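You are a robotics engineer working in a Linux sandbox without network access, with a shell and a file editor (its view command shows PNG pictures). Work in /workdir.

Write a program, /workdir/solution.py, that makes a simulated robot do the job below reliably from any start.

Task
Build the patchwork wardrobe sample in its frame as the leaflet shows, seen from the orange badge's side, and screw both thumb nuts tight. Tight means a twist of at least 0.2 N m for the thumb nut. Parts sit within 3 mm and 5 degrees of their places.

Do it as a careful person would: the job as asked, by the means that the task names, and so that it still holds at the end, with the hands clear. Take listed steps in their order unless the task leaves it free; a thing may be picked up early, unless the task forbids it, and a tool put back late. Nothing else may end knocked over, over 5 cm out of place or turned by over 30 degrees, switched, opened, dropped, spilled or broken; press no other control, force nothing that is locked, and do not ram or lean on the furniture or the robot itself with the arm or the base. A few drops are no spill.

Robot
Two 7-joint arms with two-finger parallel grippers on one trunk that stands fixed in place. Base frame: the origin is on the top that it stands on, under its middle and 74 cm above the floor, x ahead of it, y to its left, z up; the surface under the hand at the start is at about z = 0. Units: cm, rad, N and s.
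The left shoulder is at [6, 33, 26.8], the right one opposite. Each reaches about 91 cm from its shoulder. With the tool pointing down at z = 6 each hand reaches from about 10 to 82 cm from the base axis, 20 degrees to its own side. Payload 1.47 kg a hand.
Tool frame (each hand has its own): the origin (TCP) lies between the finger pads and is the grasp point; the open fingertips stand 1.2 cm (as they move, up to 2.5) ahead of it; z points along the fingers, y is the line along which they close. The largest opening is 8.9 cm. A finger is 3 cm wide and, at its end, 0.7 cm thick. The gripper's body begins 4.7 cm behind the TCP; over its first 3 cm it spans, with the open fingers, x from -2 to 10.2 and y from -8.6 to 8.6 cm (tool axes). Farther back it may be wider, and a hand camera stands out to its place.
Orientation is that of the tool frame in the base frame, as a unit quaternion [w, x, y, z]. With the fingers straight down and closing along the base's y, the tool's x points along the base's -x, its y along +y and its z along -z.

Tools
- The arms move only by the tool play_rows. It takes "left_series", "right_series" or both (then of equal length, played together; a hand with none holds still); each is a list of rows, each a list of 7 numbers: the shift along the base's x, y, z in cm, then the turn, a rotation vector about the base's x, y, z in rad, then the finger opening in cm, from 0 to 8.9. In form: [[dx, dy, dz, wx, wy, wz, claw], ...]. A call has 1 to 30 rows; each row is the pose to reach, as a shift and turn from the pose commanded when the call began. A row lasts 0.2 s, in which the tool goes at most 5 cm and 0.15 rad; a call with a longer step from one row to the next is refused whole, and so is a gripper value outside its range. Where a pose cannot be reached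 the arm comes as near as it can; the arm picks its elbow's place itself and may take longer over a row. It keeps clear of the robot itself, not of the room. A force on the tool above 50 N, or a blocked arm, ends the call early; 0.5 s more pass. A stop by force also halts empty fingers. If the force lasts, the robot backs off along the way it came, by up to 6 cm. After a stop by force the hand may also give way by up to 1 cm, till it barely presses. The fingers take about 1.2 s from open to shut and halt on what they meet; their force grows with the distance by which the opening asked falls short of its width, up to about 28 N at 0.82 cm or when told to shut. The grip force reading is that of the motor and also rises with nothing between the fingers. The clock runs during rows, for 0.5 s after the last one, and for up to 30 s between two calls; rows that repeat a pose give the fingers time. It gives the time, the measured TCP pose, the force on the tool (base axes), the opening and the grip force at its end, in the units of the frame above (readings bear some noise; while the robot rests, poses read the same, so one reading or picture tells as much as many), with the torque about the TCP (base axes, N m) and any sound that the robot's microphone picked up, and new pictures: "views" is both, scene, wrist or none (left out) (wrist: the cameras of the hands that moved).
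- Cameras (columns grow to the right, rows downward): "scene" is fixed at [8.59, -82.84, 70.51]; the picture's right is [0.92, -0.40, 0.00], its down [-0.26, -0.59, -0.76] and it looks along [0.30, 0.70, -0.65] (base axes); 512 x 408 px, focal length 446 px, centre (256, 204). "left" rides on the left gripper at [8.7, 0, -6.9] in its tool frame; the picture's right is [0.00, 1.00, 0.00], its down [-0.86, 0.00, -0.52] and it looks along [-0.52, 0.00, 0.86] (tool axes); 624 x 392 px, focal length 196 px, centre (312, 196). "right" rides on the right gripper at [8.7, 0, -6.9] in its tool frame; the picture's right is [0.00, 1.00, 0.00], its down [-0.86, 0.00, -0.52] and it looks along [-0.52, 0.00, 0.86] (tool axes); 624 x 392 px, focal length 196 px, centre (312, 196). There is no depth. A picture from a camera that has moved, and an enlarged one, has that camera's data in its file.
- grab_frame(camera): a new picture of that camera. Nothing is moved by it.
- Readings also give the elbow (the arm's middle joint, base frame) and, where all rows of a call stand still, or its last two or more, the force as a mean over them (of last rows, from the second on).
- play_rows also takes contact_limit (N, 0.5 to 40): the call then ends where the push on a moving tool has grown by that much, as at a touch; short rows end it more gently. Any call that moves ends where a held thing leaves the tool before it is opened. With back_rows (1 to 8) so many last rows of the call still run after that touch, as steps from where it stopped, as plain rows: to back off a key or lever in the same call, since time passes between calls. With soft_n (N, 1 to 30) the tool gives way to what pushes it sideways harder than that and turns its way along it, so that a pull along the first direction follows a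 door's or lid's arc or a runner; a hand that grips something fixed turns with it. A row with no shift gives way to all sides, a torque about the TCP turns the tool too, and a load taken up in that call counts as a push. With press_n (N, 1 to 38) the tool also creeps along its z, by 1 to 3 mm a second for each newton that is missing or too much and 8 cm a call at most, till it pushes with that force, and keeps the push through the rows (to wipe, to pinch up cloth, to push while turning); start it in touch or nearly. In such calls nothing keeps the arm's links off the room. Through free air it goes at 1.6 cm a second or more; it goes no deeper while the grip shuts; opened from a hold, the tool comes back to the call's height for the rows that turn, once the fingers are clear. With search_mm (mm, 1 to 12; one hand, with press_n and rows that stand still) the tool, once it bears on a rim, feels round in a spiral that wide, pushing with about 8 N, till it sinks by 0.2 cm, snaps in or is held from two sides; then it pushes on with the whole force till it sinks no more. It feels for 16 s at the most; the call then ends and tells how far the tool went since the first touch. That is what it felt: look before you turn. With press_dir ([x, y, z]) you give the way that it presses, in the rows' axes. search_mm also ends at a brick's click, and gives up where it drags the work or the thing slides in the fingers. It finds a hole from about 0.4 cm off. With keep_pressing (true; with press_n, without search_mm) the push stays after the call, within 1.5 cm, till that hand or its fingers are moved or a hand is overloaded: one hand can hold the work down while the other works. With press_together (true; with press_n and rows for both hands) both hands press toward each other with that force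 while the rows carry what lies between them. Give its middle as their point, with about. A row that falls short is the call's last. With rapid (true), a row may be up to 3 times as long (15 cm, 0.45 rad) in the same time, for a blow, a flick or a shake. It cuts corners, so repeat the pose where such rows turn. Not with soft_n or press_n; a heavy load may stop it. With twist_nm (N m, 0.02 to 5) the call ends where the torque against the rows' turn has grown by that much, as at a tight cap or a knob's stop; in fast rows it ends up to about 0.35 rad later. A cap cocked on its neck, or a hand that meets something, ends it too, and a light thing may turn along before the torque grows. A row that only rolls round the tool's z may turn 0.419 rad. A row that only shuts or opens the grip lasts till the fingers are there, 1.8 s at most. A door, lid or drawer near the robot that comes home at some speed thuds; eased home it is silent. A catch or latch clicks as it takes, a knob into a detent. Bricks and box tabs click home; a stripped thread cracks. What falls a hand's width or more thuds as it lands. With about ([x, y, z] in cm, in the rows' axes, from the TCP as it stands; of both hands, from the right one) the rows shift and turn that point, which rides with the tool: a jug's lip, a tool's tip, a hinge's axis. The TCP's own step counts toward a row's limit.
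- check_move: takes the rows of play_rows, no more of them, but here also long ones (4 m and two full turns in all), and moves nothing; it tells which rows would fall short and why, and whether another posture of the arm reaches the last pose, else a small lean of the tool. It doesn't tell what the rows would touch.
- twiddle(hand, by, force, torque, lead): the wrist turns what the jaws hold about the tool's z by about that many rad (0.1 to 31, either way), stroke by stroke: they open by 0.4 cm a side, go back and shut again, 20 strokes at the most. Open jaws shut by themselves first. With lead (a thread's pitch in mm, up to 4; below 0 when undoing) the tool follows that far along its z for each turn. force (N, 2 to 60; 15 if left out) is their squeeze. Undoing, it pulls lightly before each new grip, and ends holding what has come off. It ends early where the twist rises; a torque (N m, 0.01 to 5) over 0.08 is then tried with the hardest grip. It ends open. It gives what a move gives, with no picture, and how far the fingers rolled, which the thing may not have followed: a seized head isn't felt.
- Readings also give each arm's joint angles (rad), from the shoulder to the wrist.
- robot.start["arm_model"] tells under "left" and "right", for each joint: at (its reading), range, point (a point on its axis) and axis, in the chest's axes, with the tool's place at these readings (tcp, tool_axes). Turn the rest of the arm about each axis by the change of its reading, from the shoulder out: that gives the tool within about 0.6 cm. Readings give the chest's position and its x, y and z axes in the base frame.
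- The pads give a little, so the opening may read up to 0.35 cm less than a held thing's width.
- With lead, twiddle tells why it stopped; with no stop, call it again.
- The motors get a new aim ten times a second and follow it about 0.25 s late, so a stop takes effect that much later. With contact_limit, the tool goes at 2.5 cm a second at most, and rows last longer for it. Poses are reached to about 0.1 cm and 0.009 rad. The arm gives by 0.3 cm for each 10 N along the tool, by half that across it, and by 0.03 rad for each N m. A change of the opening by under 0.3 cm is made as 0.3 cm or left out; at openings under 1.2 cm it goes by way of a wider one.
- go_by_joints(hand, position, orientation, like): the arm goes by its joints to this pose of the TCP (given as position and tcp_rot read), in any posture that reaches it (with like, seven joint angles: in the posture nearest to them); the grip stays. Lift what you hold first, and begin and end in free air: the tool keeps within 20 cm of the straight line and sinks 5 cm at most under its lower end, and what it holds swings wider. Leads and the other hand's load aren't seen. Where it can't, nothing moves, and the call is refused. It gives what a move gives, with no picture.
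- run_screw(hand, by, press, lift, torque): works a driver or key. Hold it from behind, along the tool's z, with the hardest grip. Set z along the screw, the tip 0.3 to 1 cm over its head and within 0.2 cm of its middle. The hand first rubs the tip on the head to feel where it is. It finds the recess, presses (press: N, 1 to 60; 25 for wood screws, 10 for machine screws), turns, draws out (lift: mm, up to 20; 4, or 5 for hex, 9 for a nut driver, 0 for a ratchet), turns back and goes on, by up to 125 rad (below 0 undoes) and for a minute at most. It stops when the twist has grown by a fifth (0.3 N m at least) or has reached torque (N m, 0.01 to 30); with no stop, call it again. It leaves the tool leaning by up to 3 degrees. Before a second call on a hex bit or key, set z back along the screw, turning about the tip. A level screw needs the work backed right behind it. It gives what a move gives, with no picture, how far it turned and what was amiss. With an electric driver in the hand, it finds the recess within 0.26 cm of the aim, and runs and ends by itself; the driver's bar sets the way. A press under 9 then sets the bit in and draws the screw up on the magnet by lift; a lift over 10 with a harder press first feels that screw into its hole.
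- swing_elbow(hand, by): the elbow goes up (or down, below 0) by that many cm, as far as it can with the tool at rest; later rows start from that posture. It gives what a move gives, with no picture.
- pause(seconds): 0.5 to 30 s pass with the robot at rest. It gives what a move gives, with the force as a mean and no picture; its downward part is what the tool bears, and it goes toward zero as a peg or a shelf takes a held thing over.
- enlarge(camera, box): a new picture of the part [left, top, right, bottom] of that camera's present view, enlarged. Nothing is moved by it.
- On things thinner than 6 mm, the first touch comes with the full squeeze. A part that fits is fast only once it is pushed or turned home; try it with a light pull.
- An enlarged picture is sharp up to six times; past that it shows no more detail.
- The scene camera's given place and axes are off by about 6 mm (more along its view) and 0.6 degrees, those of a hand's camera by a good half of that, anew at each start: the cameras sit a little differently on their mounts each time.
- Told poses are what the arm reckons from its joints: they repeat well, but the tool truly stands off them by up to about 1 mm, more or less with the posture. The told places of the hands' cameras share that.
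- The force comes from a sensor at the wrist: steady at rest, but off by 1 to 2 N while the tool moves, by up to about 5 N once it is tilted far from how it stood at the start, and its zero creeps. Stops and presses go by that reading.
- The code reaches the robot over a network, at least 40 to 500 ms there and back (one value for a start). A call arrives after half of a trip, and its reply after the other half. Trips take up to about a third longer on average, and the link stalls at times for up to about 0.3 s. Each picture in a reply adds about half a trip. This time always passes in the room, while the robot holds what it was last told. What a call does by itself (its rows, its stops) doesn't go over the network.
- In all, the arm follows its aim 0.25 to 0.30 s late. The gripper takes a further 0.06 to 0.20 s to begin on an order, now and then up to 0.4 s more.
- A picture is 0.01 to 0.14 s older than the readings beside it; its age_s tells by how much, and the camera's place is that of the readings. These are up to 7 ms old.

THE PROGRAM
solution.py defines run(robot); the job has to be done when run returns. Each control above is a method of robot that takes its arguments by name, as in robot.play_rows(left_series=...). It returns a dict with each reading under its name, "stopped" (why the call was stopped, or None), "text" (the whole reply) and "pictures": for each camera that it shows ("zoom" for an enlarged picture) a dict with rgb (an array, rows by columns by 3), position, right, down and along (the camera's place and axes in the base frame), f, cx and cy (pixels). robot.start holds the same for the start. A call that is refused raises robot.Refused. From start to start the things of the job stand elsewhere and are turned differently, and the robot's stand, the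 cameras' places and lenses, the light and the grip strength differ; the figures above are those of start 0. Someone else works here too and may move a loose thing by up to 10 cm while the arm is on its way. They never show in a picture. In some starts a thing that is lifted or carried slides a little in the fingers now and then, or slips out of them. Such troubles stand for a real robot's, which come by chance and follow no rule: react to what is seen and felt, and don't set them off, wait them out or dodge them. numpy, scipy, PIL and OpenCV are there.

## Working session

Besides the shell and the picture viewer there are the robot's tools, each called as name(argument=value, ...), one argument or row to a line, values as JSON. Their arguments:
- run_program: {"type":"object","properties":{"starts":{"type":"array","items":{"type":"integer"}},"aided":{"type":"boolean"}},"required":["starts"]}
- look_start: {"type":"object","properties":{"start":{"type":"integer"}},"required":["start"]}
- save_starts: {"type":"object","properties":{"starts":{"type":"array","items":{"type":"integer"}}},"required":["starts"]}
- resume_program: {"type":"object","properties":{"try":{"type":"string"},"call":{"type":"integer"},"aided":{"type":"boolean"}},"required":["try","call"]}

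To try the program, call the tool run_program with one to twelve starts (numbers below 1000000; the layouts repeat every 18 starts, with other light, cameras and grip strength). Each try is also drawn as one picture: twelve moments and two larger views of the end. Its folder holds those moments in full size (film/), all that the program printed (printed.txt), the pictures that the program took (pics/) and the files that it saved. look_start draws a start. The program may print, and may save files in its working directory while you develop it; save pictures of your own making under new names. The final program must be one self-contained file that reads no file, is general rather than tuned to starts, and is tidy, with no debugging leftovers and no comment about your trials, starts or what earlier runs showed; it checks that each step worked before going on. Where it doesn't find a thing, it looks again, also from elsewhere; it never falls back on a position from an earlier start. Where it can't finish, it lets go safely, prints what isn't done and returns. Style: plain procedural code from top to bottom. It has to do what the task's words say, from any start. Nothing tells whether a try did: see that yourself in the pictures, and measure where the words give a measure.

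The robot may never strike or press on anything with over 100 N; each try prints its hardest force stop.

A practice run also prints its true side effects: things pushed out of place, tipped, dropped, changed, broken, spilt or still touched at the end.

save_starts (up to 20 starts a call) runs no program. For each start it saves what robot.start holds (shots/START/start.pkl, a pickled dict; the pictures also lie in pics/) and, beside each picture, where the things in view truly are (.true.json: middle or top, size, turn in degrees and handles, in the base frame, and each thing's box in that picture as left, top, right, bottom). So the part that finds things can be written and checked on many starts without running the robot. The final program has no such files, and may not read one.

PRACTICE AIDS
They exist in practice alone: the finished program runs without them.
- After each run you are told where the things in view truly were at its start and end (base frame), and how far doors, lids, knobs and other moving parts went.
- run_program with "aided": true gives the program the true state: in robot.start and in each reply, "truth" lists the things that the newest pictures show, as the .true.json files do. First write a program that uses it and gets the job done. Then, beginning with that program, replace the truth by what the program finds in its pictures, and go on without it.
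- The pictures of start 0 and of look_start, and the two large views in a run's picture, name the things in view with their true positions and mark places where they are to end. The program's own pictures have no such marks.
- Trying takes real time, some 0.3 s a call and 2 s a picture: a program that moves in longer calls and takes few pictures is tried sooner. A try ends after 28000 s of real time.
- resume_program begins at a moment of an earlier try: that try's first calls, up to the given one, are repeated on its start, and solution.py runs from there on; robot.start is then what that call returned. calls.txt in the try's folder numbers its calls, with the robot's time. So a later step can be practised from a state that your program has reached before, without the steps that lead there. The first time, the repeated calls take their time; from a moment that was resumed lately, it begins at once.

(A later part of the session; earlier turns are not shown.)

```bash
cd /workdir && cat src/f_survey.py | sed -n 1,364p
```

```text
# ---------------------------------------------------------------- finding things

CELL = 0.25
# Top faces against the table's colour, as logarithms: red - green, green - blue, green; and how far these vary.
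COLOURS = {"white": ([0.12, 0.11, 0.53], [0.08, 0.08, 0.2]), "dark": ([0.12, 0.12, -0.12], [0.08, 0.08, 0.2]),
           "red": ([0.39, 0.16, 0.17], [0.08, 0.08, 0.25]), "brown": ([0.36, 0.42, -0.05], [0.08, 0.1, 0.25]),
           "brass": ([0.28, 0.62, 0.3], [0.15, 0.2, 0.35]), "metal": ([0.1, 0.1, 0.5], [0.1, 0.1, 0.3]),
           "black": ([0.14, 0.2, -0.6], [0.12, 0.2, 0.4]), "stand": ([0.13, 0.12, -1.3], [0.08, 0.08, 0.4])}
# The same for the panels' sides, which get less light and do not shine.
SIDE_COLOURS = {"white": [0.16, 0.17, -0.3], "dark": [0.13, 0.1, -0.87], "red": [0.49, 0.26, -0.75],
                "brown": [0.48, 0.5, -1.0]}
SIDE_SPREAD = [0.1, 0.1, 0.25]


def look_round(shift):
    """Enlarged pictures of the whole table, from nine places over each hand's half."""
    pictures = []
    for hand in HANDS:
        park(OTHER[hand])
        relax(hand)
        for radius, azimuth in ((30, 1.6), (30, 0.8), (30, 0), (30, -0.7), (28, -1.3),
                                (52, -0.55), (51, -0.1), (52, 0.35), (52, 0.9)):
            azimuth = SIDE[hand] * (azimuth + shift)
            travel(hand, (around(hand, radius, azimuth, 38.0), pointing_down(azimuth)))
            for box in ([0, 0, 352, 221], [272, 0, 624, 221]):
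                pictures.append(keep_picture(hand, robot.enlarge(camera=hand, box=box)["pictures"]["zoom"]))
    return pictures


def find_badge(pictures):
    """The middle of the orange badge, or None."""
    found = []
    for picture in pictures:
        red, green, blue = np.moveaxis(picture["rgb"].astype(float), 2, 0)
        orange = ((red > 1.5 * green) & (red > 1.8 * blue) & (red > 110)).astype(np.uint8)
        orange = cv2.morphologyEx(orange, cv2.MORPH_CLOSE, np.ones((7, 7), np.uint8))
        for contour in cv2.findContours(orange, cv2.RETR_EXTERNAL, cv2.CHAIN_APPROX_NONE)[0]:
            if len(contour) > 40:
                points = np.float32([on_plane(picture, pixel + 0.5, 1.7)[:2] for pixel in contour[::2, 0]])
                middle, sides, _ = cv2.minAreaRect(points)
                found.append((abs(max(sides) - 14) + 3 * abs(min(sides) - 2), *middle, direction_of(points)))
    return min(found)[1:] if found and min(found)[0] < 3.0 else None


def direction_of(points):
    """The direction square to a row of points that leads away from the robot."""
    x, y = np.linalg.svd(points - points.mean(0), full_matrices=False)[2][1]
    return np.arctan(y / x)


def viewpoint(hand, target, bearing, height):
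    """A pose in reach from which the camera, about that high and towards the bearing, looks at the target."""
    axes = pointing_down(bearing)
    sight = axes @ [-np.sin(0.36), 0, np.cos(0.36)]
    position = target + sight * (height - target[2]) / sight[2] - axes @ CAMERA
    radius, azimuth = polar(hand, position)
    position = around(hand, np.clip(radius, 27, farthest(position[2]) - 6), azimuth, position[2])
    for _ in range(3):
        ray = target - position - axes @ CAMERA
        axes = turn(shortest_turn(sight, ray / np.linalg.norm(ray))) @ pointing_down(bearing)
    return position, axes


def calibrate(hand, badge, pictures):
    """Finds how the hand's camera sits on its mount, and the frame's place as this arm reckons it."""
    def outline(figures, picture):
        return placed(picture.get("shape", base), [*figures[6:8], 0], figures[8])

    def mount(figures, picture):
        return figures[:6]

    base, yaw = frame_base(), badge[2]
    middle = np.r_[badge[:2], 0] + 3 * heading(yaw)
    park(OTHER[hand])
    relax(hand)
    bases, posts = [], []
    for roll in (-2.1, -0.7, 0.7, 2.1):
        travel(hand, viewpoint(hand, middle + 2 * UP, polar(hand, middle)[1] + roll, 41.0))
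        bases += zoom_pictures(hand, placed(cube([-1, 0, 3], [9, 18, 3]), middle, yaw), 4.0)
        for side in (-1, 1):
            box = placed(cube([0, 1.5 * BAY_PITCH * side, POST_TOP], [3, 3, 1]), middle, yaw)
            posts += [dict(picture, shape=post_top(side)) for picture in zoom_pictures(hand, box)]
    spread = np.array([0.4, 0.4, 0.8, 0.008, 0.008, 0.008, 2, 2, 0.1])
    figures, _ = fit_outline(bases, outline, np.r_[np.zeros(6), middle[:2], yaw], spread,
                             [(2.0, 0.4), (1.0, 0.25), (0.4, 0.15)], True, mount)
    figures, _ = fit_outline(bases + posts + [p for p in pictures if p["hand"] == hand], outline, figures, spread,
                             [(1.0, 0.2), (0.5, 0.12), (0.1, 0.1), (0, 0.1)], True, mount)
    share = fit_outline(bases, outline, figures, spread / 100, [(0, 0.15)], True, mount)[1]
    print("CAL", hand, figures.round(3), round(share, 2))  # DEV
    if share > 0.6:
        state["mount"][hand], state["frame"][hand] = figures[:6], (np.r_[figures[6:8], 0], figures[8])
    check(hand in state["frame"], "the frame was not seen clearly")


def view_of(picture, points):
    """Where points fall in a picture, and how well it shows each."""
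    pixels = project(picture, points)
    ray = points - picture["position"]
    distance = np.linalg.norm(ray, axis=-1)
    above_fingers = ray @ picture["told"][:, 1] < 0.13 * ray @ picture["told"][:, 2]
    weight = np.clip(-ray[..., 2] / distance, 0, 1) ** 2 * np.minimum(50 / distance, 1.3) ** 2
    return pixels, (weight * (in_view(picture, pixels) & above_fingers)).astype(np.float32)


def logarithms(rgb):
    """Colours as logarithms; what is burnt out to white is taken to be brighter than it shows."""
    rgb = rgb.astype(np.float32)
    return np.log(rgb + 10) + 0.3 * np.clip((rgb.min(-1, keepdims=True) - 235) / 20, 0, 1)


def seen_from_above(picture, points):
    """The picture's colours at a grid of points, and how well it shows each."""
    pixels, weight = view_of(picture, points)
    return logarithms(sample(picture["rgb"].astype(np.float32), pixels)), weight


def edge_field(pictures, grid):
    """How well the pictures agree on edges in the grid's plane, as doubled directions in complex numbers."""
    total, weights = np.zeros(grid.shape[:2], np.complex64), np.full(grid.shape[:2], 0.6)
    for picture in pictures:
        rows, columns = np.nonzero(seen_from_above(picture, grid[::8, ::8])[1] > 0.05)
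        if len(rows):
            part = np.s_[8 * rows.min():8 * rows.max() + 8, 8 * columns.min():8 * columns.max() + 8]
            colours, weight = seen_from_above(picture, grid[part])
            doubled = ((cv2.Scharr(colours, -1, 0, 1) + 1j * cv2.Scharr(colours, -1, 1, 0)) ** 2).sum(2)
            total[part] += weight * doubled / (cv2.dilate(np.abs(doubled), np.ones((3, 3))) + 3.0)
            weights[part] += weight
    return total / weights


def face_pattern(length, width):
    """Strokes with weights: where a top face has edges, and where it has none."""
    x, y = length / 2, width / 2
    if length == width < 3:
        pieces = [(ring(0, 0, 0, x - 0.03), 1.0), (ring(0, 0, 0, x + 0.8), -0.3)]
    elif length == width:
        pieces = [(oblong(-x, x, -y, y, 0, CELL), 1.0)]
    else:
        pieces = [(strokes([[-x, 0, 0], [x, 0, 0]], CELL), -0.35)]
        for s in (-1, 1):
            pieces += [(strokes([[-x, s * y, 0], [x, s * y, 0]], CELL), 0.35),
                       (strokes([[s * x, -0.7 * y, 0], [s * x, 0.7 * y, 0]], 0.2), 0.15)]
            pieces += [(strokes([[t * (x + 0.5), s * y, 0], [t * (x + 2), s * y, 0]], CELL), -0.08) for t in (-1, 1)]
    return np.concatenate([p for p, _ in pieces]), np.concatenate([np.full(len(p), w / len(p)) for p, w in pieces])


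def best_matches(field, grid, length, width, bonus):
    """The likeliest places (score, position, angle) of a top face in the edge field."""
    shape, weights = face_pattern(length, width)
    spectrum = fft.fft2(field.astype(np.complex64))
    best, best_angle = np.full(field.shape, -9.0), np.zeros(field.shape)
    for angle in np.arange(0, np.pi if length > width else np.pi / 2, 0.5 / length):
        ends = placed(shape, 0, angle)[..., :2]
        corner, rest = np.divmod(ends.mean(1) / CELL, 1)
        along = ends[:, 1] - ends[:, 0]
        wanted = -weights * np.exp(2j * np.arctan2(along[:, 1], along[:, 0]))
        kernel = np.zeros(field.shape, np.complex64)
        for step in ([0, 0], [0, 1], [1, 0], [1, 1]):
            np.add.at(kernel, tuple((corner + step).astype(int).T), wanted * np.abs(1 - rest - step).prod(1))
        score = fft.ifft2(spectrum * np.conj(fft.fft2(kernel))).real
        best_angle[score > best] = angle
        best = np.maximum(best, score)
    best += bonus
    peaks = zip(*np.nonzero(best == ndimage.maximum_filter(best, 9)))
    return [(best[at], grid[at].astype(float), best_angle[at]) for at in sorted(peaks, key=lambda at: -best[at])[:25]]


def face_colour(pictures, faces, percentile):
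    """The colour, against the table's, of faces that are each given as (points, outward direction)."""
    values = []
    for picture, (points, outward) in product(pictures, faces):
        ray = picture["position"] - points.mean(0)
        if ray @ outward > 0.25 * np.linalg.norm(ray):
            colours, weight = seen_from_above(picture, points[None])
            values += list(colours[weight > 0.15] - state["table"][picture["hand"]])
    red, green, blue = np.percentile(values, percentile, axis=0) if values else (9, 0, 9)
    return np.array([red - green, green - blue, green])


def off_colours(pictures, kind, points, angle):
    """How ill each colour suits a part whose top has these points; a panel's sides count too, as its top may shine."""
    top = face_colour(pictures, [(points, UP)], 25)
    odd = {name: np.linalg.norm((top - usual) / spread) for name, (usual, spread) in COLOURS.items()}
    if kind not in PANELS:
        return {name: max(value - 1, 0) for name, value in odd.items()}
    outwards = heading(angle + np.pi / 2), heading(angle - np.pi / 2)
    side = face_colour(pictures, [(points + 0.5 * outward - UP, outward) for outward in outwards], 50)
    odd = {name: (min(odd[name], 4) + min(np.linalg.norm((side - usual) / SIDE_SPREAD), 5)) / 2
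           for name, usual in SIDE_COLOURS.items()}
    return {name: max(value - 1, 0) + 3 * (value - min(odd.values())) for name, value in odd.items()}


def looks_bare(colours):
    """Whether colours, taken against the table's, are those of the table."""
    return (colours @ [-1, 0, 1] > -0.17) & (np.abs(colours[..., 1] + 0.05) < 0.45)


def bare_table(pictures, grid):
    """The share of the views that show bare table at each point of the grid, and the table's colour in each camera."""
    views = [(picture["hand"], *seen_from_above(picture, grid)) for picture in pictures]
    table = {}
    for hand in HANDS:
        colours = np.concatenate([c[w > 0.1] for h, c, w in views if h == hand])
        blueness = colours[:, 2] - colours[:, 0]
        table[hand] = np.median(colours[blueness > np.percentile(blueness, 30)], axis=0)
    bare = sum(w * looks_bare(c - table[h]) for h, c, w in views)
    return bare / (0.02 + sum(w for _, _, w in views)), table


def dark_squares(pictures, grid, table):
    """How much each point of the grid looks like the middle of a stile's dark stand."""
    views = [(table[picture["hand"]], *seen_from_above(picture, grid)) for picture in pictures]
    dark = sum(w * (c[..., 1] < usual[1] - 0.8) for usual, c, w in views) / (0.02 + sum(w for _, _, w in views))
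    return ndimage.uniform_filter(dark, int(5 / CELL) + 1) - ndimage.uniform_filter(dark, int(11 / CELL) + 1)


def find_easel(bare, grid):
    """Boxes that step up the leaflet's easel, whose front edge is sought on the table behind the frame."""
    corners = cv2.convexHull(cv2.findNonZero(np.uint8(ndimage.binary_opening(bare > 0.6, np.ones((9, 9))))))
    covered = (1 - bare) * cv2.fillConvexPoly(np.zeros_like(bare), corners, 1)
    found = []
    for yaw in np.arange(-0.5, 0.5, 0.04):
        x, y, _ = np.moveaxis((grid[:101, :101] - grid[50, 50]) @ turn(yaw * UP), 2, 0)
        inside = (abs(x - 4) < 4) & (abs(y) < 21)
        rim = (abs(x - 2.5) < 5.5) & (abs(y) < 24) & ~inside
        score = cv2.filter2D(covered, -1, inside / inside.sum() - rim / rim.sum(), borderType=cv2.BORDER_CONSTANT)
        score *= grid[..., 0] > state["frame"]["right"][0][0] + 5
        found.append((score.max(), yaw, *grid.reshape(-1, 3)[score.argmax()]))
    _, yaw, *front = max(found)
    return [(front + 9.5 * heading(yaw) + EASEL_TOP * (rise + 1 / 6) * UP, yaw, 9.5 * (1 - rise), 21.0)
            for rise in np.arange(6) / 6]


def apart(one, other):
    """Whether two faces lie far enough from each other to be those of two things."""
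    lines = [placed(np.linspace([-0.5, 0, 0], [0.5, 0, 0], 20) * (thing["face"][0] - thing["face"][1]),
                    thing["position"], thing["angle"])[:, :2] for thing in (one, other)]
    return np.linalg.norm(lines[0][:, None] - lines[1], axis=2).min() > 0.4 * (1 + one["face"][1] + other["face"][1])


def resting_ways(kind):
    """How a part may be met: (length and width of the face that shows, its height, how it rests)."""
    length, width, height = SIZE[kind]
    if kind == "stile":
        return [((6.0, 6.0), STAND_FLOOR, "stand")]
    return [((length, width), height, "table")] + [((length, width), height + RACK_FLOOR, "rack")] * (kind in PANELS)


def in_robot(position):
    return np.hypot(*position[:2]) < 5.0 or any(polar(hand, position)[0] < 6.5 for hand in HANDS)


def could_be_there(position):
    """Whether a further part may be at this place: not in the frame, the easel, the robot or what is known already."""
    taken = [frame_box(4.5, 20.0)] + state["easel"][:1] + [(p, 0.0, 4.0, 4.0) for p, _ in state["empty stands"]]
    taken += [box_round(part["kind"], part["pose"]) for part in state["parts"]]
    return clearance(position[None] * [1, 1, 0], taken) > 0 and not in_robot(position)


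def table_grid(cell):
    """Points that cover the table round the frame, row by row."""
    across = np.arange(-64, 64, cell) + state["frame"]["right"][0][1]
    return np.float32(np.meshgrid(np.arange(-10, 80, cell), across, [0], indexing="ij"))[..., 0].transpose(1, 2, 0)


def on_map(field, points):
    """The values of a map of the table at these points."""
    corner = [-10, state["frame"]["right"][0][1] - 64]
    return ndimage.map_coordinates(field, ((points[:, :2] - corner) / (2 * CELL)).T, output=float, order=1)


def open_table(points):
    """How far the bare table reaches round each point."""
    return on_map(state["room"], points)


def follow_rack(top, angle, *half):
    """A list with the rack's box where the table is covered now, which takes its panels along; empty if it has gone."""
    inside = placed(lattice([np.linspace(0.7 - size, size - 0.7, 13) for size in half] + [[0]]), top, angle)
    shifts = lattice([np.linspace(-10, 10, 41)] * 2 + [[0]])
    bare = np.array([(on_map(state["bare"], inside + shift) > 0.5).mean() for shift in shifts])
    best = np.argmin(bare + 0.02 * np.linalg.norm(shifts, axis=1) + 0.03 * shifts.any(1))
    if shifts[best].any(): print("!RACK", top.round(1), shifts[best], round(bare[best], 2), round(bare[len(bare) // 2], 2))  # DEV
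    for part in state["parts"]:
        if part["rest"] == "rack" and clearance(part["pose"][0][None] * [1, 1, 0], [(top, angle, *half)]) < 0:
            part["pose"] = shifted(part["pose"], shifts[best])
    return [(top + shifts[best], angle, *half)] * int(bare[best] < 0.2)


def map_table(pictures):
    """Notes the table's colour and far edge, the easel, and where the table is bare; forgets what has gone."""
    grid = table_grid(2 * CELL)
    state["bare"], state["table"] = bare_table(pictures, grid)
    state["easel"] = find_easel(state["bare"], grid)
    state["room"] = ndimage.distance_transform_edt(np.pad(state["bare"][1:-1, 1:-1] > 0.4, 1)) * 2 * CELL
    state["far edge"] = grid[ndimage.binary_opening(state["bare"] > 0.5, np.ones((9, 9)))][:, 0].max()
    state["free spots"] = grid[::6, ::6][state["room"][::6, ::6] > 5.0]
    state["racks"] = [moved for rack in state["racks"] for moved in follow_rack(*rack)]
    for part in state["parts"]:
        corners = corners_of(part["kind"], part["pose"], -0.25)
        lowest = corners[corners[:, 2] < 0.6]
        if len(lowest) > 3 and on_map(state["bare"], np.linspace(lowest, lowest[::-1], 5).reshape(-1, 3)).mean() > 0.7:
            print("!GONE", part["kind"], part["pose"][0].round())  # DEV
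            forget(part)


def find_parts(pictures, wanted, least=0.2):
    """Those of the wanted parts, each given as (kind, colour), that stand as they were laid out."""
    grid, bare, table = table_grid(CELL), state["bare"], state["table"]
    wide = np.float32(ndimage.binary_opening(bare < 0.25, np.ones((9, 9))))
    plainly_bare = np.maximum(on_map(bare, grid.reshape(-1, 3)) - 0.5, 0).reshape(grid.shape[:2])
    choices = []
    for kind in {kind for kind, _ in wanted}:
        for (length, width), height, rest in resting_ways(kind):
            level = grid + np.float32(height * UP)
            inside = np.linspace([-0.4 * length, 0, 0], [0.4 * length, 0, 0], 9)
            if length == width:
                inside = ring(0, 0, 0, 0.3 * length)[:, 0]
            outside = oblong(-length / 2 - 1, length / 2 + 1, -width / 2 - 1.6, width / 2 + 1.6, 0, 1.0)[:, 0]
            bonus = 0.6 * dark_squares(pictures, level, table) - 0.05 if rest == "stand" else -0.5 * plainly_bare
            for score, position, angle in best_matches(edge_field(pictures, level), level, length, width, bonus):
                if not could_be_there(position):
                    continue
                points = placed(inside, position, angle)
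                if rest == "rack":
                    doubt = 0.6 - on_map(wide, points).mean()
                else:
                    around_it = on_map(bare, placed(outside, position, angle)).mean()
                    doubt = max(0.55 - around_it, on_map(bare, points).mean() - 0.5)
                odd = off_colours(pictures, kind, points, angle)
                for name in {name for k, name in wanted if k == kind}:
                    left = score - max(doubt, 0) - 0.1 * odd["stand" if rest == "stand" else name]
                    choices.append(dict(kind=kind, colour=name, position=position, angle=angle, rest=rest,
                                        face=(length, width), score=left))
                    choices[-1]["dev"] = (round(float(doubt), 2), round(float(odd[name]), 1))  # DEV
    parts, missing = [], list(wanted)
    for part in sorted(choices, key=lambda part: -part["score"]):
        name = part["kind"], part["colour"]
        if part["score"] > least and name in missing and all(apart(part, other) for other in parts):
            missing.remove(name)
            parts.append(part)
    state["choices"] = choices  # DEV
    for part in parts:
        part["pose"] = part["position"] + SIZE["stile"][2] * (part["rest"] == "stand") * UP, turn(part["angle"] * UP)
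    return parts


def find_racks():
    """Notes boxes round the racks, which reach as far to both sides of their panels as the table is covered."""
    distances = np.arange(0, 6 * SLOT_PITCH, 0.4)
    others = [box_round(part["kind"], part["pose"]) for part in state["parts"] if part["rest"] != "rack"]
    for part in state["parts"]:
        position, (along, across, _) = part["pose"][0] * [1, 1, 0], part["pose"][1].T
        if part["rest"] == "rack" and clearance(position[None], state["racks"]) > 0:
            slots = []
            for side in (-1, 1):
                lines = [np.linspace(-4 * along, 4 * along, 9) + position + side * d * across for d in distances]
                ended = [on_map(state["bare"], line).mean() > 0.2 or clearance(line, others) < 1 for line in lines]
                slots.append(side * max((distances[np.argmax(ended)] - 0.6) // SLOT_PITCH, 0))
            if np.ptp(slots) > 1:
                top = position + SLOT_PITCH * np.mean(slots) * across + RIB_TOP * UP
                state["racks"].append((top, np.arctan2(along[1], along[0]), 5.0, SLOT_PITCH * np.ptp(slots) / 2 + 1.4))
```

```bash
cd /workdir && cat src/k_lost.py
```

```text
# ---------------------------------------------------------------- finding a part that fell or was moved

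VOXEL = 0.4
SWARM = 20000


def covered_by(picture, things):
    """Which pixels the boxes of these parts, each given as (kind, pose), cover."""
    mask = np.zeros(picture["rgb"].shape[:2], np.float32)
    for kind, pose in things:
        corners = corners_of(kind, pose, 0.25)
        if view_of(picture, corners)[1].any():
            cv2.fillConvexPoly(mask, cv2.convexHull(np.int32(project(picture, corners))), 1)
    return mask


def likeness(colours, name):
    """From 1 down to 0.1: how well colours, taken against the table's, suit any face of a part of this colour."""
    def distance(usual, spread):
        off = colours @ np.float32([[1, 0, 0], [-1, 1, 1], [0, -1, 0]]) - usual
        off[..., 2] = np.maximum(2 * (off[..., 2] - 0.3), -off[..., 2] - 0.6).clip(0)
        return np.linalg.norm(off / spread, axis=-1)

    own, from_wood = distance(*COLOURS[name]), distance(*COLOURS["brown"])
    return np.clip(1.6 - 0.4 * own - 0.8 * np.maximum(own - from_wood, 0), 0.1, 1)


def new_in(picture, old, colour, blanked):
    """How surely each pixel shows something of this colour that the old picture, with some parts blanked, does not."""
    corners = np.float32([[100, 100], [500, 100], [500, 300], [100, 300]])
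    before = project(old, np.array([on_plane(picture, pixel, 1.0) for pixel in corners]))
    warp = cv2.getPerspectiveTransform(np.float32(before - 0.5), corners - 0.5)
    then = cv2.warpPerspective(old["rgb"], warp, old["rgb"].shape[1::-1], borderMode=cv2.BORDER_REPLICATE)
    then, now = (cv2.GaussianBlur(logarithms(rgb), (0, 0), 0.8) - state["table"][picture["hand"]]
                 for rgb in (then, picture["rgb"]))
    then[covered_by(picture, blanked) > 0] = 0
    mix = np.float32([[1, -1, 0], [0, 1, -1], [0, 0.35, 0]]).T
    change = np.min([np.linalg.norm((now - np.roll(then, (x, y), (0, 1))) @ mix, axis=2)
                     for x in (-1, 0, 1) for y in (-1, 0, 1)], axis=0)
    return np.float32(np.clip(17 * change - 0.6, 0, 1) * ~looks_bare(now) * likeness(now, colour))


def newly_filled(pictures, part, cells):
    """For rows of points, the share of the views in which each lies in line with something new of the part's colour."""
    total, weights = np.zeros(cells.shape[:2]), np.full(cells.shape[:2], 0.2)
    blanked, explained = [], list(state["seated"])
    explained += [(other["kind"], other["pose"]) for other in state["parts"] if other["colour"] == part["colour"]]
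    for kind, colour, pose in state["first parts"]:
        if all(np.linalg.norm(pose[0] - other["pose"][0]) > 1 for other in state["parts"]):
            alike, on_table = (kind, colour) == (part["kind"], part["colour"]), pose[0][2] < SIZE[kind][2] + 0.1
            (blanked if alike or on_table else explained).append((kind, pose))
    for picture, old in zip(pictures, state["first pictures"]):
        pixels, weight = view_of(picture, cells)
        if weight.max() > 0.1:
            weight *= 1 - sample(covered_by(picture, explained), pixels)[..., 0]
            total += weight * sample(new_in(picture, old, part["colour"], blanked), pixels)[..., 0]
            weights += weight
    return total / weights


def resting_turns(chance, count):
    """Turns, by chance, in which a box lies about level on any of its faces."""
    return (Rotation.from_rotvec(chance.normal(size=(count, 3)) * [0.22, 0.22, 0])
            * Rotation.from_rotvec(chance.uniform(-np.pi, np.pi, (count, 1)) * UP)
            * FACES[chance.integers(len(FACES), size=count)])


def fittest(middles, scores, count, district):
    """Which are the best so many, with no more than a fifth of them from one district."""
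    order = np.argsort(-scores)
    place = (middles[order, :2] // district) @ [1, 1000]
    by_place, rank = np.argsort(place, kind="stable"), np.zeros(len(order))
    rank[by_place] = np.arange(len(order)) - np.searchsorted(place[by_place], place[by_place])
    return order[rank < count / 5][:count]


def climb(kind, rate, middles, turns, steps, district):
    """Improves a swarm of boxes by chance steps, dropping the worst; gives their middles, turns and scores."""
    size, chance, scores = np.array(SIZE[kind]), np.random.default_rng(0), rate(middles, turns)
    lever = (np.roll(size, 1) + np.roll(size, 2)) / 2
    for step in steps:
        best = fittest(middles, scores, int(400 + 4000 * step ** 2), district)
        middles, turns, scores = middles[best], turns[best], scores[best]
        moved = middles + 0.6 * step * chance.normal(size=middles.shape)
        turned = turns * Rotation.from_rotvec(step * chance.normal(size=middles.shape) / lever)
        tried = rate(moved, turned)
        better = tried > scores
        middles[better], scores = moved[better], np.maximum(tried, scores)
        turns = Rotation.from_quat(np.where(better[:, None], turned.as_quat(), turns.as_quat()))
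    return middles, turns, scores


def distinct_poses(kind, middles, turns, scores):
    """The unlike poses in a swarm, each with its score, the best first."""
    found = []
    for i in np.argsort(-scores):
        pose = compose((middles[i], turns[i].as_matrix()), (SIZE[kind][2] / 2 * UP, np.eye(3)))
        if len(found) < 120 and all(unlike(kind, pose, other) > 0.6 for _, other in found):
            found.append((scores[i], pose))
    return found


def likely_poses(kind, filled, corner):
    """The poses in which a part's box best covers the newly filled space, each with a score."""
    def rate(middles, turns):
        cells = (middles[:, None] + points @ turns.as_matrix().transpose(0, 2, 1) - corner) / VOXEL
        lowest = middles[:, 2] - np.abs(turns.as_matrix()[:, 2]) @ size / 2
        floating = (np.abs(lowest) + np.maximum(lowest - 2, 0)).clip(0, 6)
        return ndimage.map_coordinates(filled, cells.transpose(2, 0, 1), order=1) @ weights - 0.04 * floating

    size, chance = np.array(SIZE[kind]), np.random.default_rng(0)
    inside = lattice(np.linspace(0.2 - s / 2, s / 2 - 0.2, min(int(s / 1.5) + 2, 9)) for s in size)
    outside = np.concatenate([inside[inside[:, i] * s == inside[:, i].max()] + s * 1.2 * np.eye(3)[i]
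                              for i in range(3) for s in (-1, 1)])
    points = np.concatenate([inside, outside])
    weights = np.r_[np.full(len(inside), 1 / len(inside)), np.full(len(outside), -0.5 / len(outside))]
    odds = ndimage.gaussian_filter(filled, 1.0).ravel() ** 5 + 1e-12
    cells = np.unravel_index(chance.choice(len(odds), SWARM, p=odds / odds.sum()), filled.shape)
    middles, turns = corner + VOXEL * np.transpose(cells), resting_turns(chance, SWARM)
    return distinct_poses(kind, *climb(kind, rate, middles, turns, np.geomspace(0.8, 0.05, 80), 12.0))


def edge_maps(picture, colour, blur):
    """Blurred maps of a picture: two for its edges' doubled direction, their density, and the colour's likeness."""
    colours = cv2.GaussianBlur(logarithms(picture["rgb"]), (0, 0), 1.0)
    colours -= state["table"][picture["hand"]]
    doubled = ((cv2.Scharr(colours, -1, 1, 0) + 1j * cv2.Scharr(colours, -1, 0, 1)) ** 2).sum(2)
    doubled *= 0.9 * blur / (cv2.dilate(np.abs(doubled), np.ones((5, 5))) + 1.0)
    maps = np.dstack([doubled.real, doubled.imag, np.abs(doubled), likeness(colours, colour) * ~looks_bare(colours)])
    maps = cv2.GaussianBlur(np.float32(maps), (0, 0), blur)
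    maps[..., :3] /= np.maximum(maps[..., 2:3], 1)
    return maps


def outlined_poses(pictures, part, middle):
    """The poses near a place in which a part has edges round it, and its colour and no edges within."""
    def rate(middles, turns):
        axes, score = turns.as_matrix(), 0
        spots = middles[:, None] + points @ axes.transpose(0, 2, 1)
        for picture, field in zip(pictures, fields):
            one, other, within = np.split(project(picture, spots), [len(ends), 2 * len(ends)], axis=1)
            eyes = ((picture["position"] - middles)[:, None] @ axes)[:, 0]
            facing = (np.tensordot(eyes, normals, (1, 2)) > (normals * ends[:, :1]).sum(2)).sum(2)
            shown = facing == 1 if kind == "nut" else facing > 0
            wanted = -np.exp(2j * np.angle((other - one) @ [1, 1j]))
            edges = ((sample(field, (one + other) / 2)[..., :2] @ [1, -1j]) * wanted).real * in_view(picture, one)
            score += (edges * shown).sum(1) / shown.sum(1)
            score += sample(field, within)[..., 2:].mean(1) @ [-0.5 * (len(inside) > 3), 0.5]
        lowest = middles[:, 2] - np.abs(axes[:, 2]) @ size / 2
        taken = (cdist(middles, known) < 0.8 * size.min()).any(1)
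        return score / len(pictures) - 0.1 * np.abs(lowest - lowest.clip(0, 1.7)) - 0.5 * taken

    kind, size, chance = part["kind"], np.array(SIZE[part["kind"]]), np.random.default_rng(0)
    known = np.reshape([corners_of(other["kind"], other["pose"]).mean(0) for other in state["parts"]], (-1, 3))
    ends, normals = edges_of(kind)
    ends = ends + size[2] / 2 * UP
    inside = lattice(np.linspace(-0.3 * s, 0.3 * s, 3) if s > 2.5 else [0] for s in size)
    points = np.concatenate([ends[:, 0], ends[:, 1], inside])
    middles, turns = middle + min(size.max() / 3, 2.5) * chance.normal(size=(SWARM, 3)), resting_turns(chance, SWARM)
    middles[:, 2] = np.abs(turns.as_matrix()[:, 2]) @ size / 2 + chance.uniform(0, 1.7, SWARM)
    for blur, first, last in ((0.45, 0.9, 0.35), (0.22, 0.35, 0.15), (0.1, 0.15, 0.04)):
        fields = [edge_maps(view, part["colour"], blur * view["f"] / np.linalg.norm(view["position"] - middle))
                  for view in pictures]
        middles, turns, scores = climb(kind, rate, middles, turns, np.geomspace(first, last, 26), 2.0)
    return [pose for _, pose in distinct_poses(kind, middles, turns, scores)[:3]]


def unlike(kind, pose, other):
    """How far a part's corners in one pose lie from the nearest of those in another."""
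    return np.linalg.norm(corners_of(kind, pose)[:, None] - corners_of(kind, other), axis=2).min(1).max()


def fit_pose(pictures, kind, pose, shift, tilt):
    """Fits a part's whole pose, known to about this shift and tilt, to pictures; also gives how well it fits."""
    def moved(figures):
        return middle + figures[:3] + turn(figures[3:]) @ (pose[0] - middle), turn(figures[3:]) @ pose[1]

    middle = corners_of(kind, pose).mean(0)
    views = [dict(view, shape=part_seen_from(kind, pose, view["position"])) for view in pictures]
    spread = np.r_[shift * np.ones(3), tilt * np.ones(3)]
    figures, share = fit_outline(views, lambda figures, view: posed(view["shape"], moved(figures)), np.zeros(6), spread,
                                 [(np.max(shift), 0.3), (0.2, 0.2), *FINE])
    return moved(figures), share


def turned_ways(kind, pose):
    """The poses that fill about the same space as this one, but show otherwise."""
    size, found = np.array(SIZE[kind]), {}
    if kind == "nut":
        return [with_axes(kind, pose, pose[1] @ turn([flip, 0, 0]) @ turn(lobes * UP))
                for flip in (0, np.pi) for lobes in (0, -0.35, 0.35)]
    for face in FACES.as_matrix().round():
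        if np.abs(np.abs(face @ size) - size).max() < 1.0:
            ends = face[:, 2] * (kind == "stile")
            found[(*np.abs(face @ size), *ends)] = with_axes(kind, pose, pose[1] @ face)
    slides = (0, 2.2) if kind == "stile" else (0,)    # a stile's tenon is easily overlooked
    return [backed(way, slide) for way in found.values() for slide in slides]


def levelled(kind, pose):
    """The nearest pose, with the same middle, in which one of the part's faces is level."""
    upward = max((*pose[1].T, *-pose[1].T), key=lambda axis: axis[2])
    return with_axes(kind, pose, turn(shortest_turn(upward, UP)) @ pose[1])


def on_rack(kind, pose):
    return bool(clearance(corners_of(kind, pose).mean(0)[None] * [1, 1, 0], state["racks"]) < 0)


def lying_flat(kind, pose):
    """The nearest poses in which a part rests with a face on the table, or on what stands there under its middle."""
    pose = levelled(kind, pose)
    corners, floors = corners_of(kind, pose), [STAND_FLOOR * (kind == "stile" and pose[1][2, 2] > 0.5)]
    floors += [RACK_FLOOR, RIB_TOP] * on_rack(kind, pose)
    floors += [PLATE_TOP] * int(clearance(corners.mean(0)[None] * [1, 1, 0], [frame_box(4.5, 20.0)]) < 0)
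    return [shifted(pose, (floor - corners[:, 2].min()) * UP) for floor in floors]


def inner_points(kind, pose):
    corners = posed(0.6 * cube(0 * UP, SIZE[kind]) - SIZE[kind][2] / 2 * UP, pose)
    return np.linspace(corners, corners[::-1], 5).reshape(-1, 3)


def is_sunk(kind, pose):
    """Whether a part in this pose would be inside the frame's base or a rack, whose ribs show much like a panel."""
    inner = inner_points(kind, pose)
    return (clearance(inner, [frame_box(4.5, 20.0, PLATE_TOP), frame_box(1.2, 19.0, SILL)]) < -0.2
            or clearance(inner.mean(0)[None] + 0.4 * (kind not in PANELS) * UP, state["racks"]) < -0.1)


def best_fit(pictures, kind, guesses):
    """The pose near any of the guesses that suits the pictures best, and how well; lying flat is the likelier."""
    ways = [way for pose in guesses for way in turned_ways(kind, pose)]
    flat = [fit_pose(pictures, kind, pose, [0.7, 0.7, 0.03], [0.003, 0.003, 0.15])
            for way in ways for pose in lying_flat(kind, way)]
    free = [fit_pose(pictures, kind, way, 0.5, 0.15) for way in ways]
    free += [fit_pose(pictures, kind, levelled(kind, way), 0.6, 0.05) for way in ways]
    free += [fit_pose(pictures, kind, shifted(pose, rise * UP), 0.4, 0.08) for rise in (-0.4, 0, 0.4)
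             for pose, _ in sorted(free, key=lambda fit: -fit[1])[:3]]
    return max(flat + [(pose, share - 0.08) for pose, share in free], key=lambda fit: fit[1] - is_sunk(kind, fit[0]))


def close_pictures(corners):
    """Enlarged pictures of a place from several sides from which nothing hides it."""
    middle, pictures, boxes = corners.mean(0), [], obstacles()
    for hand in sorted(HANDS, key=lambda hand: abs(polar(hand, middle)[0] - 42)):
        if len(pictures) < 3:
            park(OTHER[hand])
            relax(hand)
            for roll in (-2.1, -0.7, 0.7, 2.1):
                pose = viewpoint(hand, middle, polar(hand, middle)[1] + roll, 41.0)
                sight = np.linspace(middle, posed(CAMERA, pose), 60)[6:]
                if (in_reach(hand, *pose) and polar(OTHER[hand], pose[0])[0] > 27 and clearance(sight, boxes) > -0.1
                        and can_follow(hand, route(hand, state["aim"][hand], pose, 33.0))):
                    travel(hand, pose)
                    pictures += zoom_pictures(hand, corners)
    return pictures


def noted(part, pose):
    """The part's record for a pose in which it was found."""
    kind, height = part["kind"], SIZE[part["kind"]][2]
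    if kind not in ("stile", "nut") and pose[1][2, 2] < 0:
        pose = compose(pose, (-height * UP, turn([np.pi, 0, 0])))
    rest, floor = ("stand", STAND_FLOOR) if kind == "stile" else ("table", 0.0)
    if pose[1][2, 2] < np.cos(0.08) or abs(pose[0][2] - height - floor) > 0.2:
        return dict(part, pose=pose, rest="fallen")
    return dict(part, pose=(pose[0], turn(shortest_turn(pose[1][:, 2], UP)) @ pose[1]), rest=rest)


def doubt_about(part, pose, pictures):
    """What speaks against a place for the part: things that are there, another colour, an earlier miss, few views."""
    kind, inner = part["kind"], inner_points(part["kind"], pose)
    others = state["seated"] + [(other["kind"], other["pose"]) for other in state["parts"]]
    if (is_sunk(kind, pose) or in_robot(inner.mean(0))
            or any(unlike(kind, pose, other) < 0.8 for name, other in others if name == kind)):
        return 1.0
    within = [(np.abs(posed(inner, inverse(other)) + SIZE[name][2] / 2 * UP) < np.divide(SIZE[name], 2)).all(1).mean()
              for name, other in others]
    colours = [seen_from_above(view, inner[None])[0][0] - state["table"][view["hand"]] for view in pictures]
    alike = np.mean(sorted(likeness(colour, part["colour"]).mean() for colour in colours)[-2:])
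    misses = sum(unlike(kind, pose, other) < 2 for name, other in state["missed"] if name == kind)
    print("  like", round(alike, 2), misses)  # DEV
    off_colour = max((0.65 if kind == "nut" else 0.9) - alike, 0)
    wood_on_wood = part["colour"] == "brown" and on_rack(kind, pose)
    few_views = max(3 - len(pictures), 0)
    return min(max(within, default=0), 0.3) + 1.2 * off_colour + 0.1 * (min(misses, 2) + wood_on_wood + few_views)


def places_to_look(part, near, pictures):
    """Groups of poses to try for a lost part: near where it was lost, where it stood, and then farther off."""
    kind, tried = part["kind"], []
    stood = state["empty stands"] if kind == "stile" else [part["pose"]] if "pose" in part else []
    matches = find_parts(pictures, [(kind, part["colour"])] * 3, 0.08)
    upright = [match["pose"] for match in matches[:1] if match["score"] > 0.2]
    faint = [[match["pose"]] for match in matches[len(upright):]]
    upright += [pose for pose in stood if all(unlike(kind, pose, other) > 1 for other in upright)]
    for half in (26.0, 50.0):
        corner, counts = np.r_[near[:2] - half, 0], (int(2 * half / VOXEL),) * 2 + (int(24 / VOXEL),)
        cells = np.float32(corner + VOXEL * np.indices(counts).reshape(3, counts[0], -1).transpose(1, 2, 0))
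        likely = likely_poses(kind, newly_filled(pictures, part, cells).reshape(counts), corner)
        likely.sort(key=lambda found: 0.008 * np.linalg.norm(found[1][0][:2] - near[:2]) - found[0])
        guesses, groups = [pose for score, pose in likely if score > 0.25], []
        for pose in guesses:
            if len(groups) < 4 and all(unlike(kind, pose, other) > 4 for other in tried):
                tried.append(pose)
                groups.append([other for other in guesses if unlike(kind, other, pose) < 3][:6])
        yield from groups[:1] + [[pose] for pose in upright] + groups[1:]
        upright = []
    yield from faint


def look_closely(part, guesses, pictures):
    """The part's pose near these guesses, and how sure it is; less so where the table's pictures show no change."""
    kind, corners = part["kind"], corners_of(part["kind"], guesses[0], 2.0)
    views = close_pictures(corners)
    if not views:
        return None, 0
    outlined = outlined_poses(views, part, corners.mean(0))
    if kind == "nut":
        tilts = [0 * UP] + [np.pi / 2 * heading(angle) for angle in np.arange(5) * np.pi / 5]
        places = outlined[:1] + guesses[:1] * bool(unlike(kind, guesses[0], outlined[0]) > 2.0)
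        guesses, outlined = [with_axes(kind, place, turn(tilt)) for place in places for tilt in tilts], outlined[:1]
    pose, share = best_fit(views, kind, guesses + outlined)
    unchanged = max(0.5 - newly_filled(pictures, part, inner_points(kind, pose)[None]).mean(), 0)
    print("! SEARCH", kind, corners_of(kind, pose).mean(0).round(1), pose[1][2].round(2), round(share, 2), round(doubt_about(part, pose, views), 2), round(unchanged, 2))  # DEV
    return pose, share - doubt_about(part, pose, views) - 0.4 * unchanged


def search(part, near):
    """Looks over the table for a lost part, and closely at the likely places; tells whether it was found."""
    pictures = look_round(state["first shift"])
    map_table(pictures)
    pose, sureness = None, 0.45
    for number, guesses in enumerate(places_to_look(part, near, pictures)):
        pose, sureness = max((pose, sureness), look_closely(part, guesses, pictures), key=lambda found: found[1])
        if sureness > (0.7 if part["kind"] != "nut" and number < 2 else 0.6):
            break
    if pose:
        state["parts"].append(noted(part, pose))
        state["empty stands"] = [stand for stand in state["empty stands"] if np.linalg.norm(stand[0] - pose[0]) > 2]
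    return bool(pose)
```

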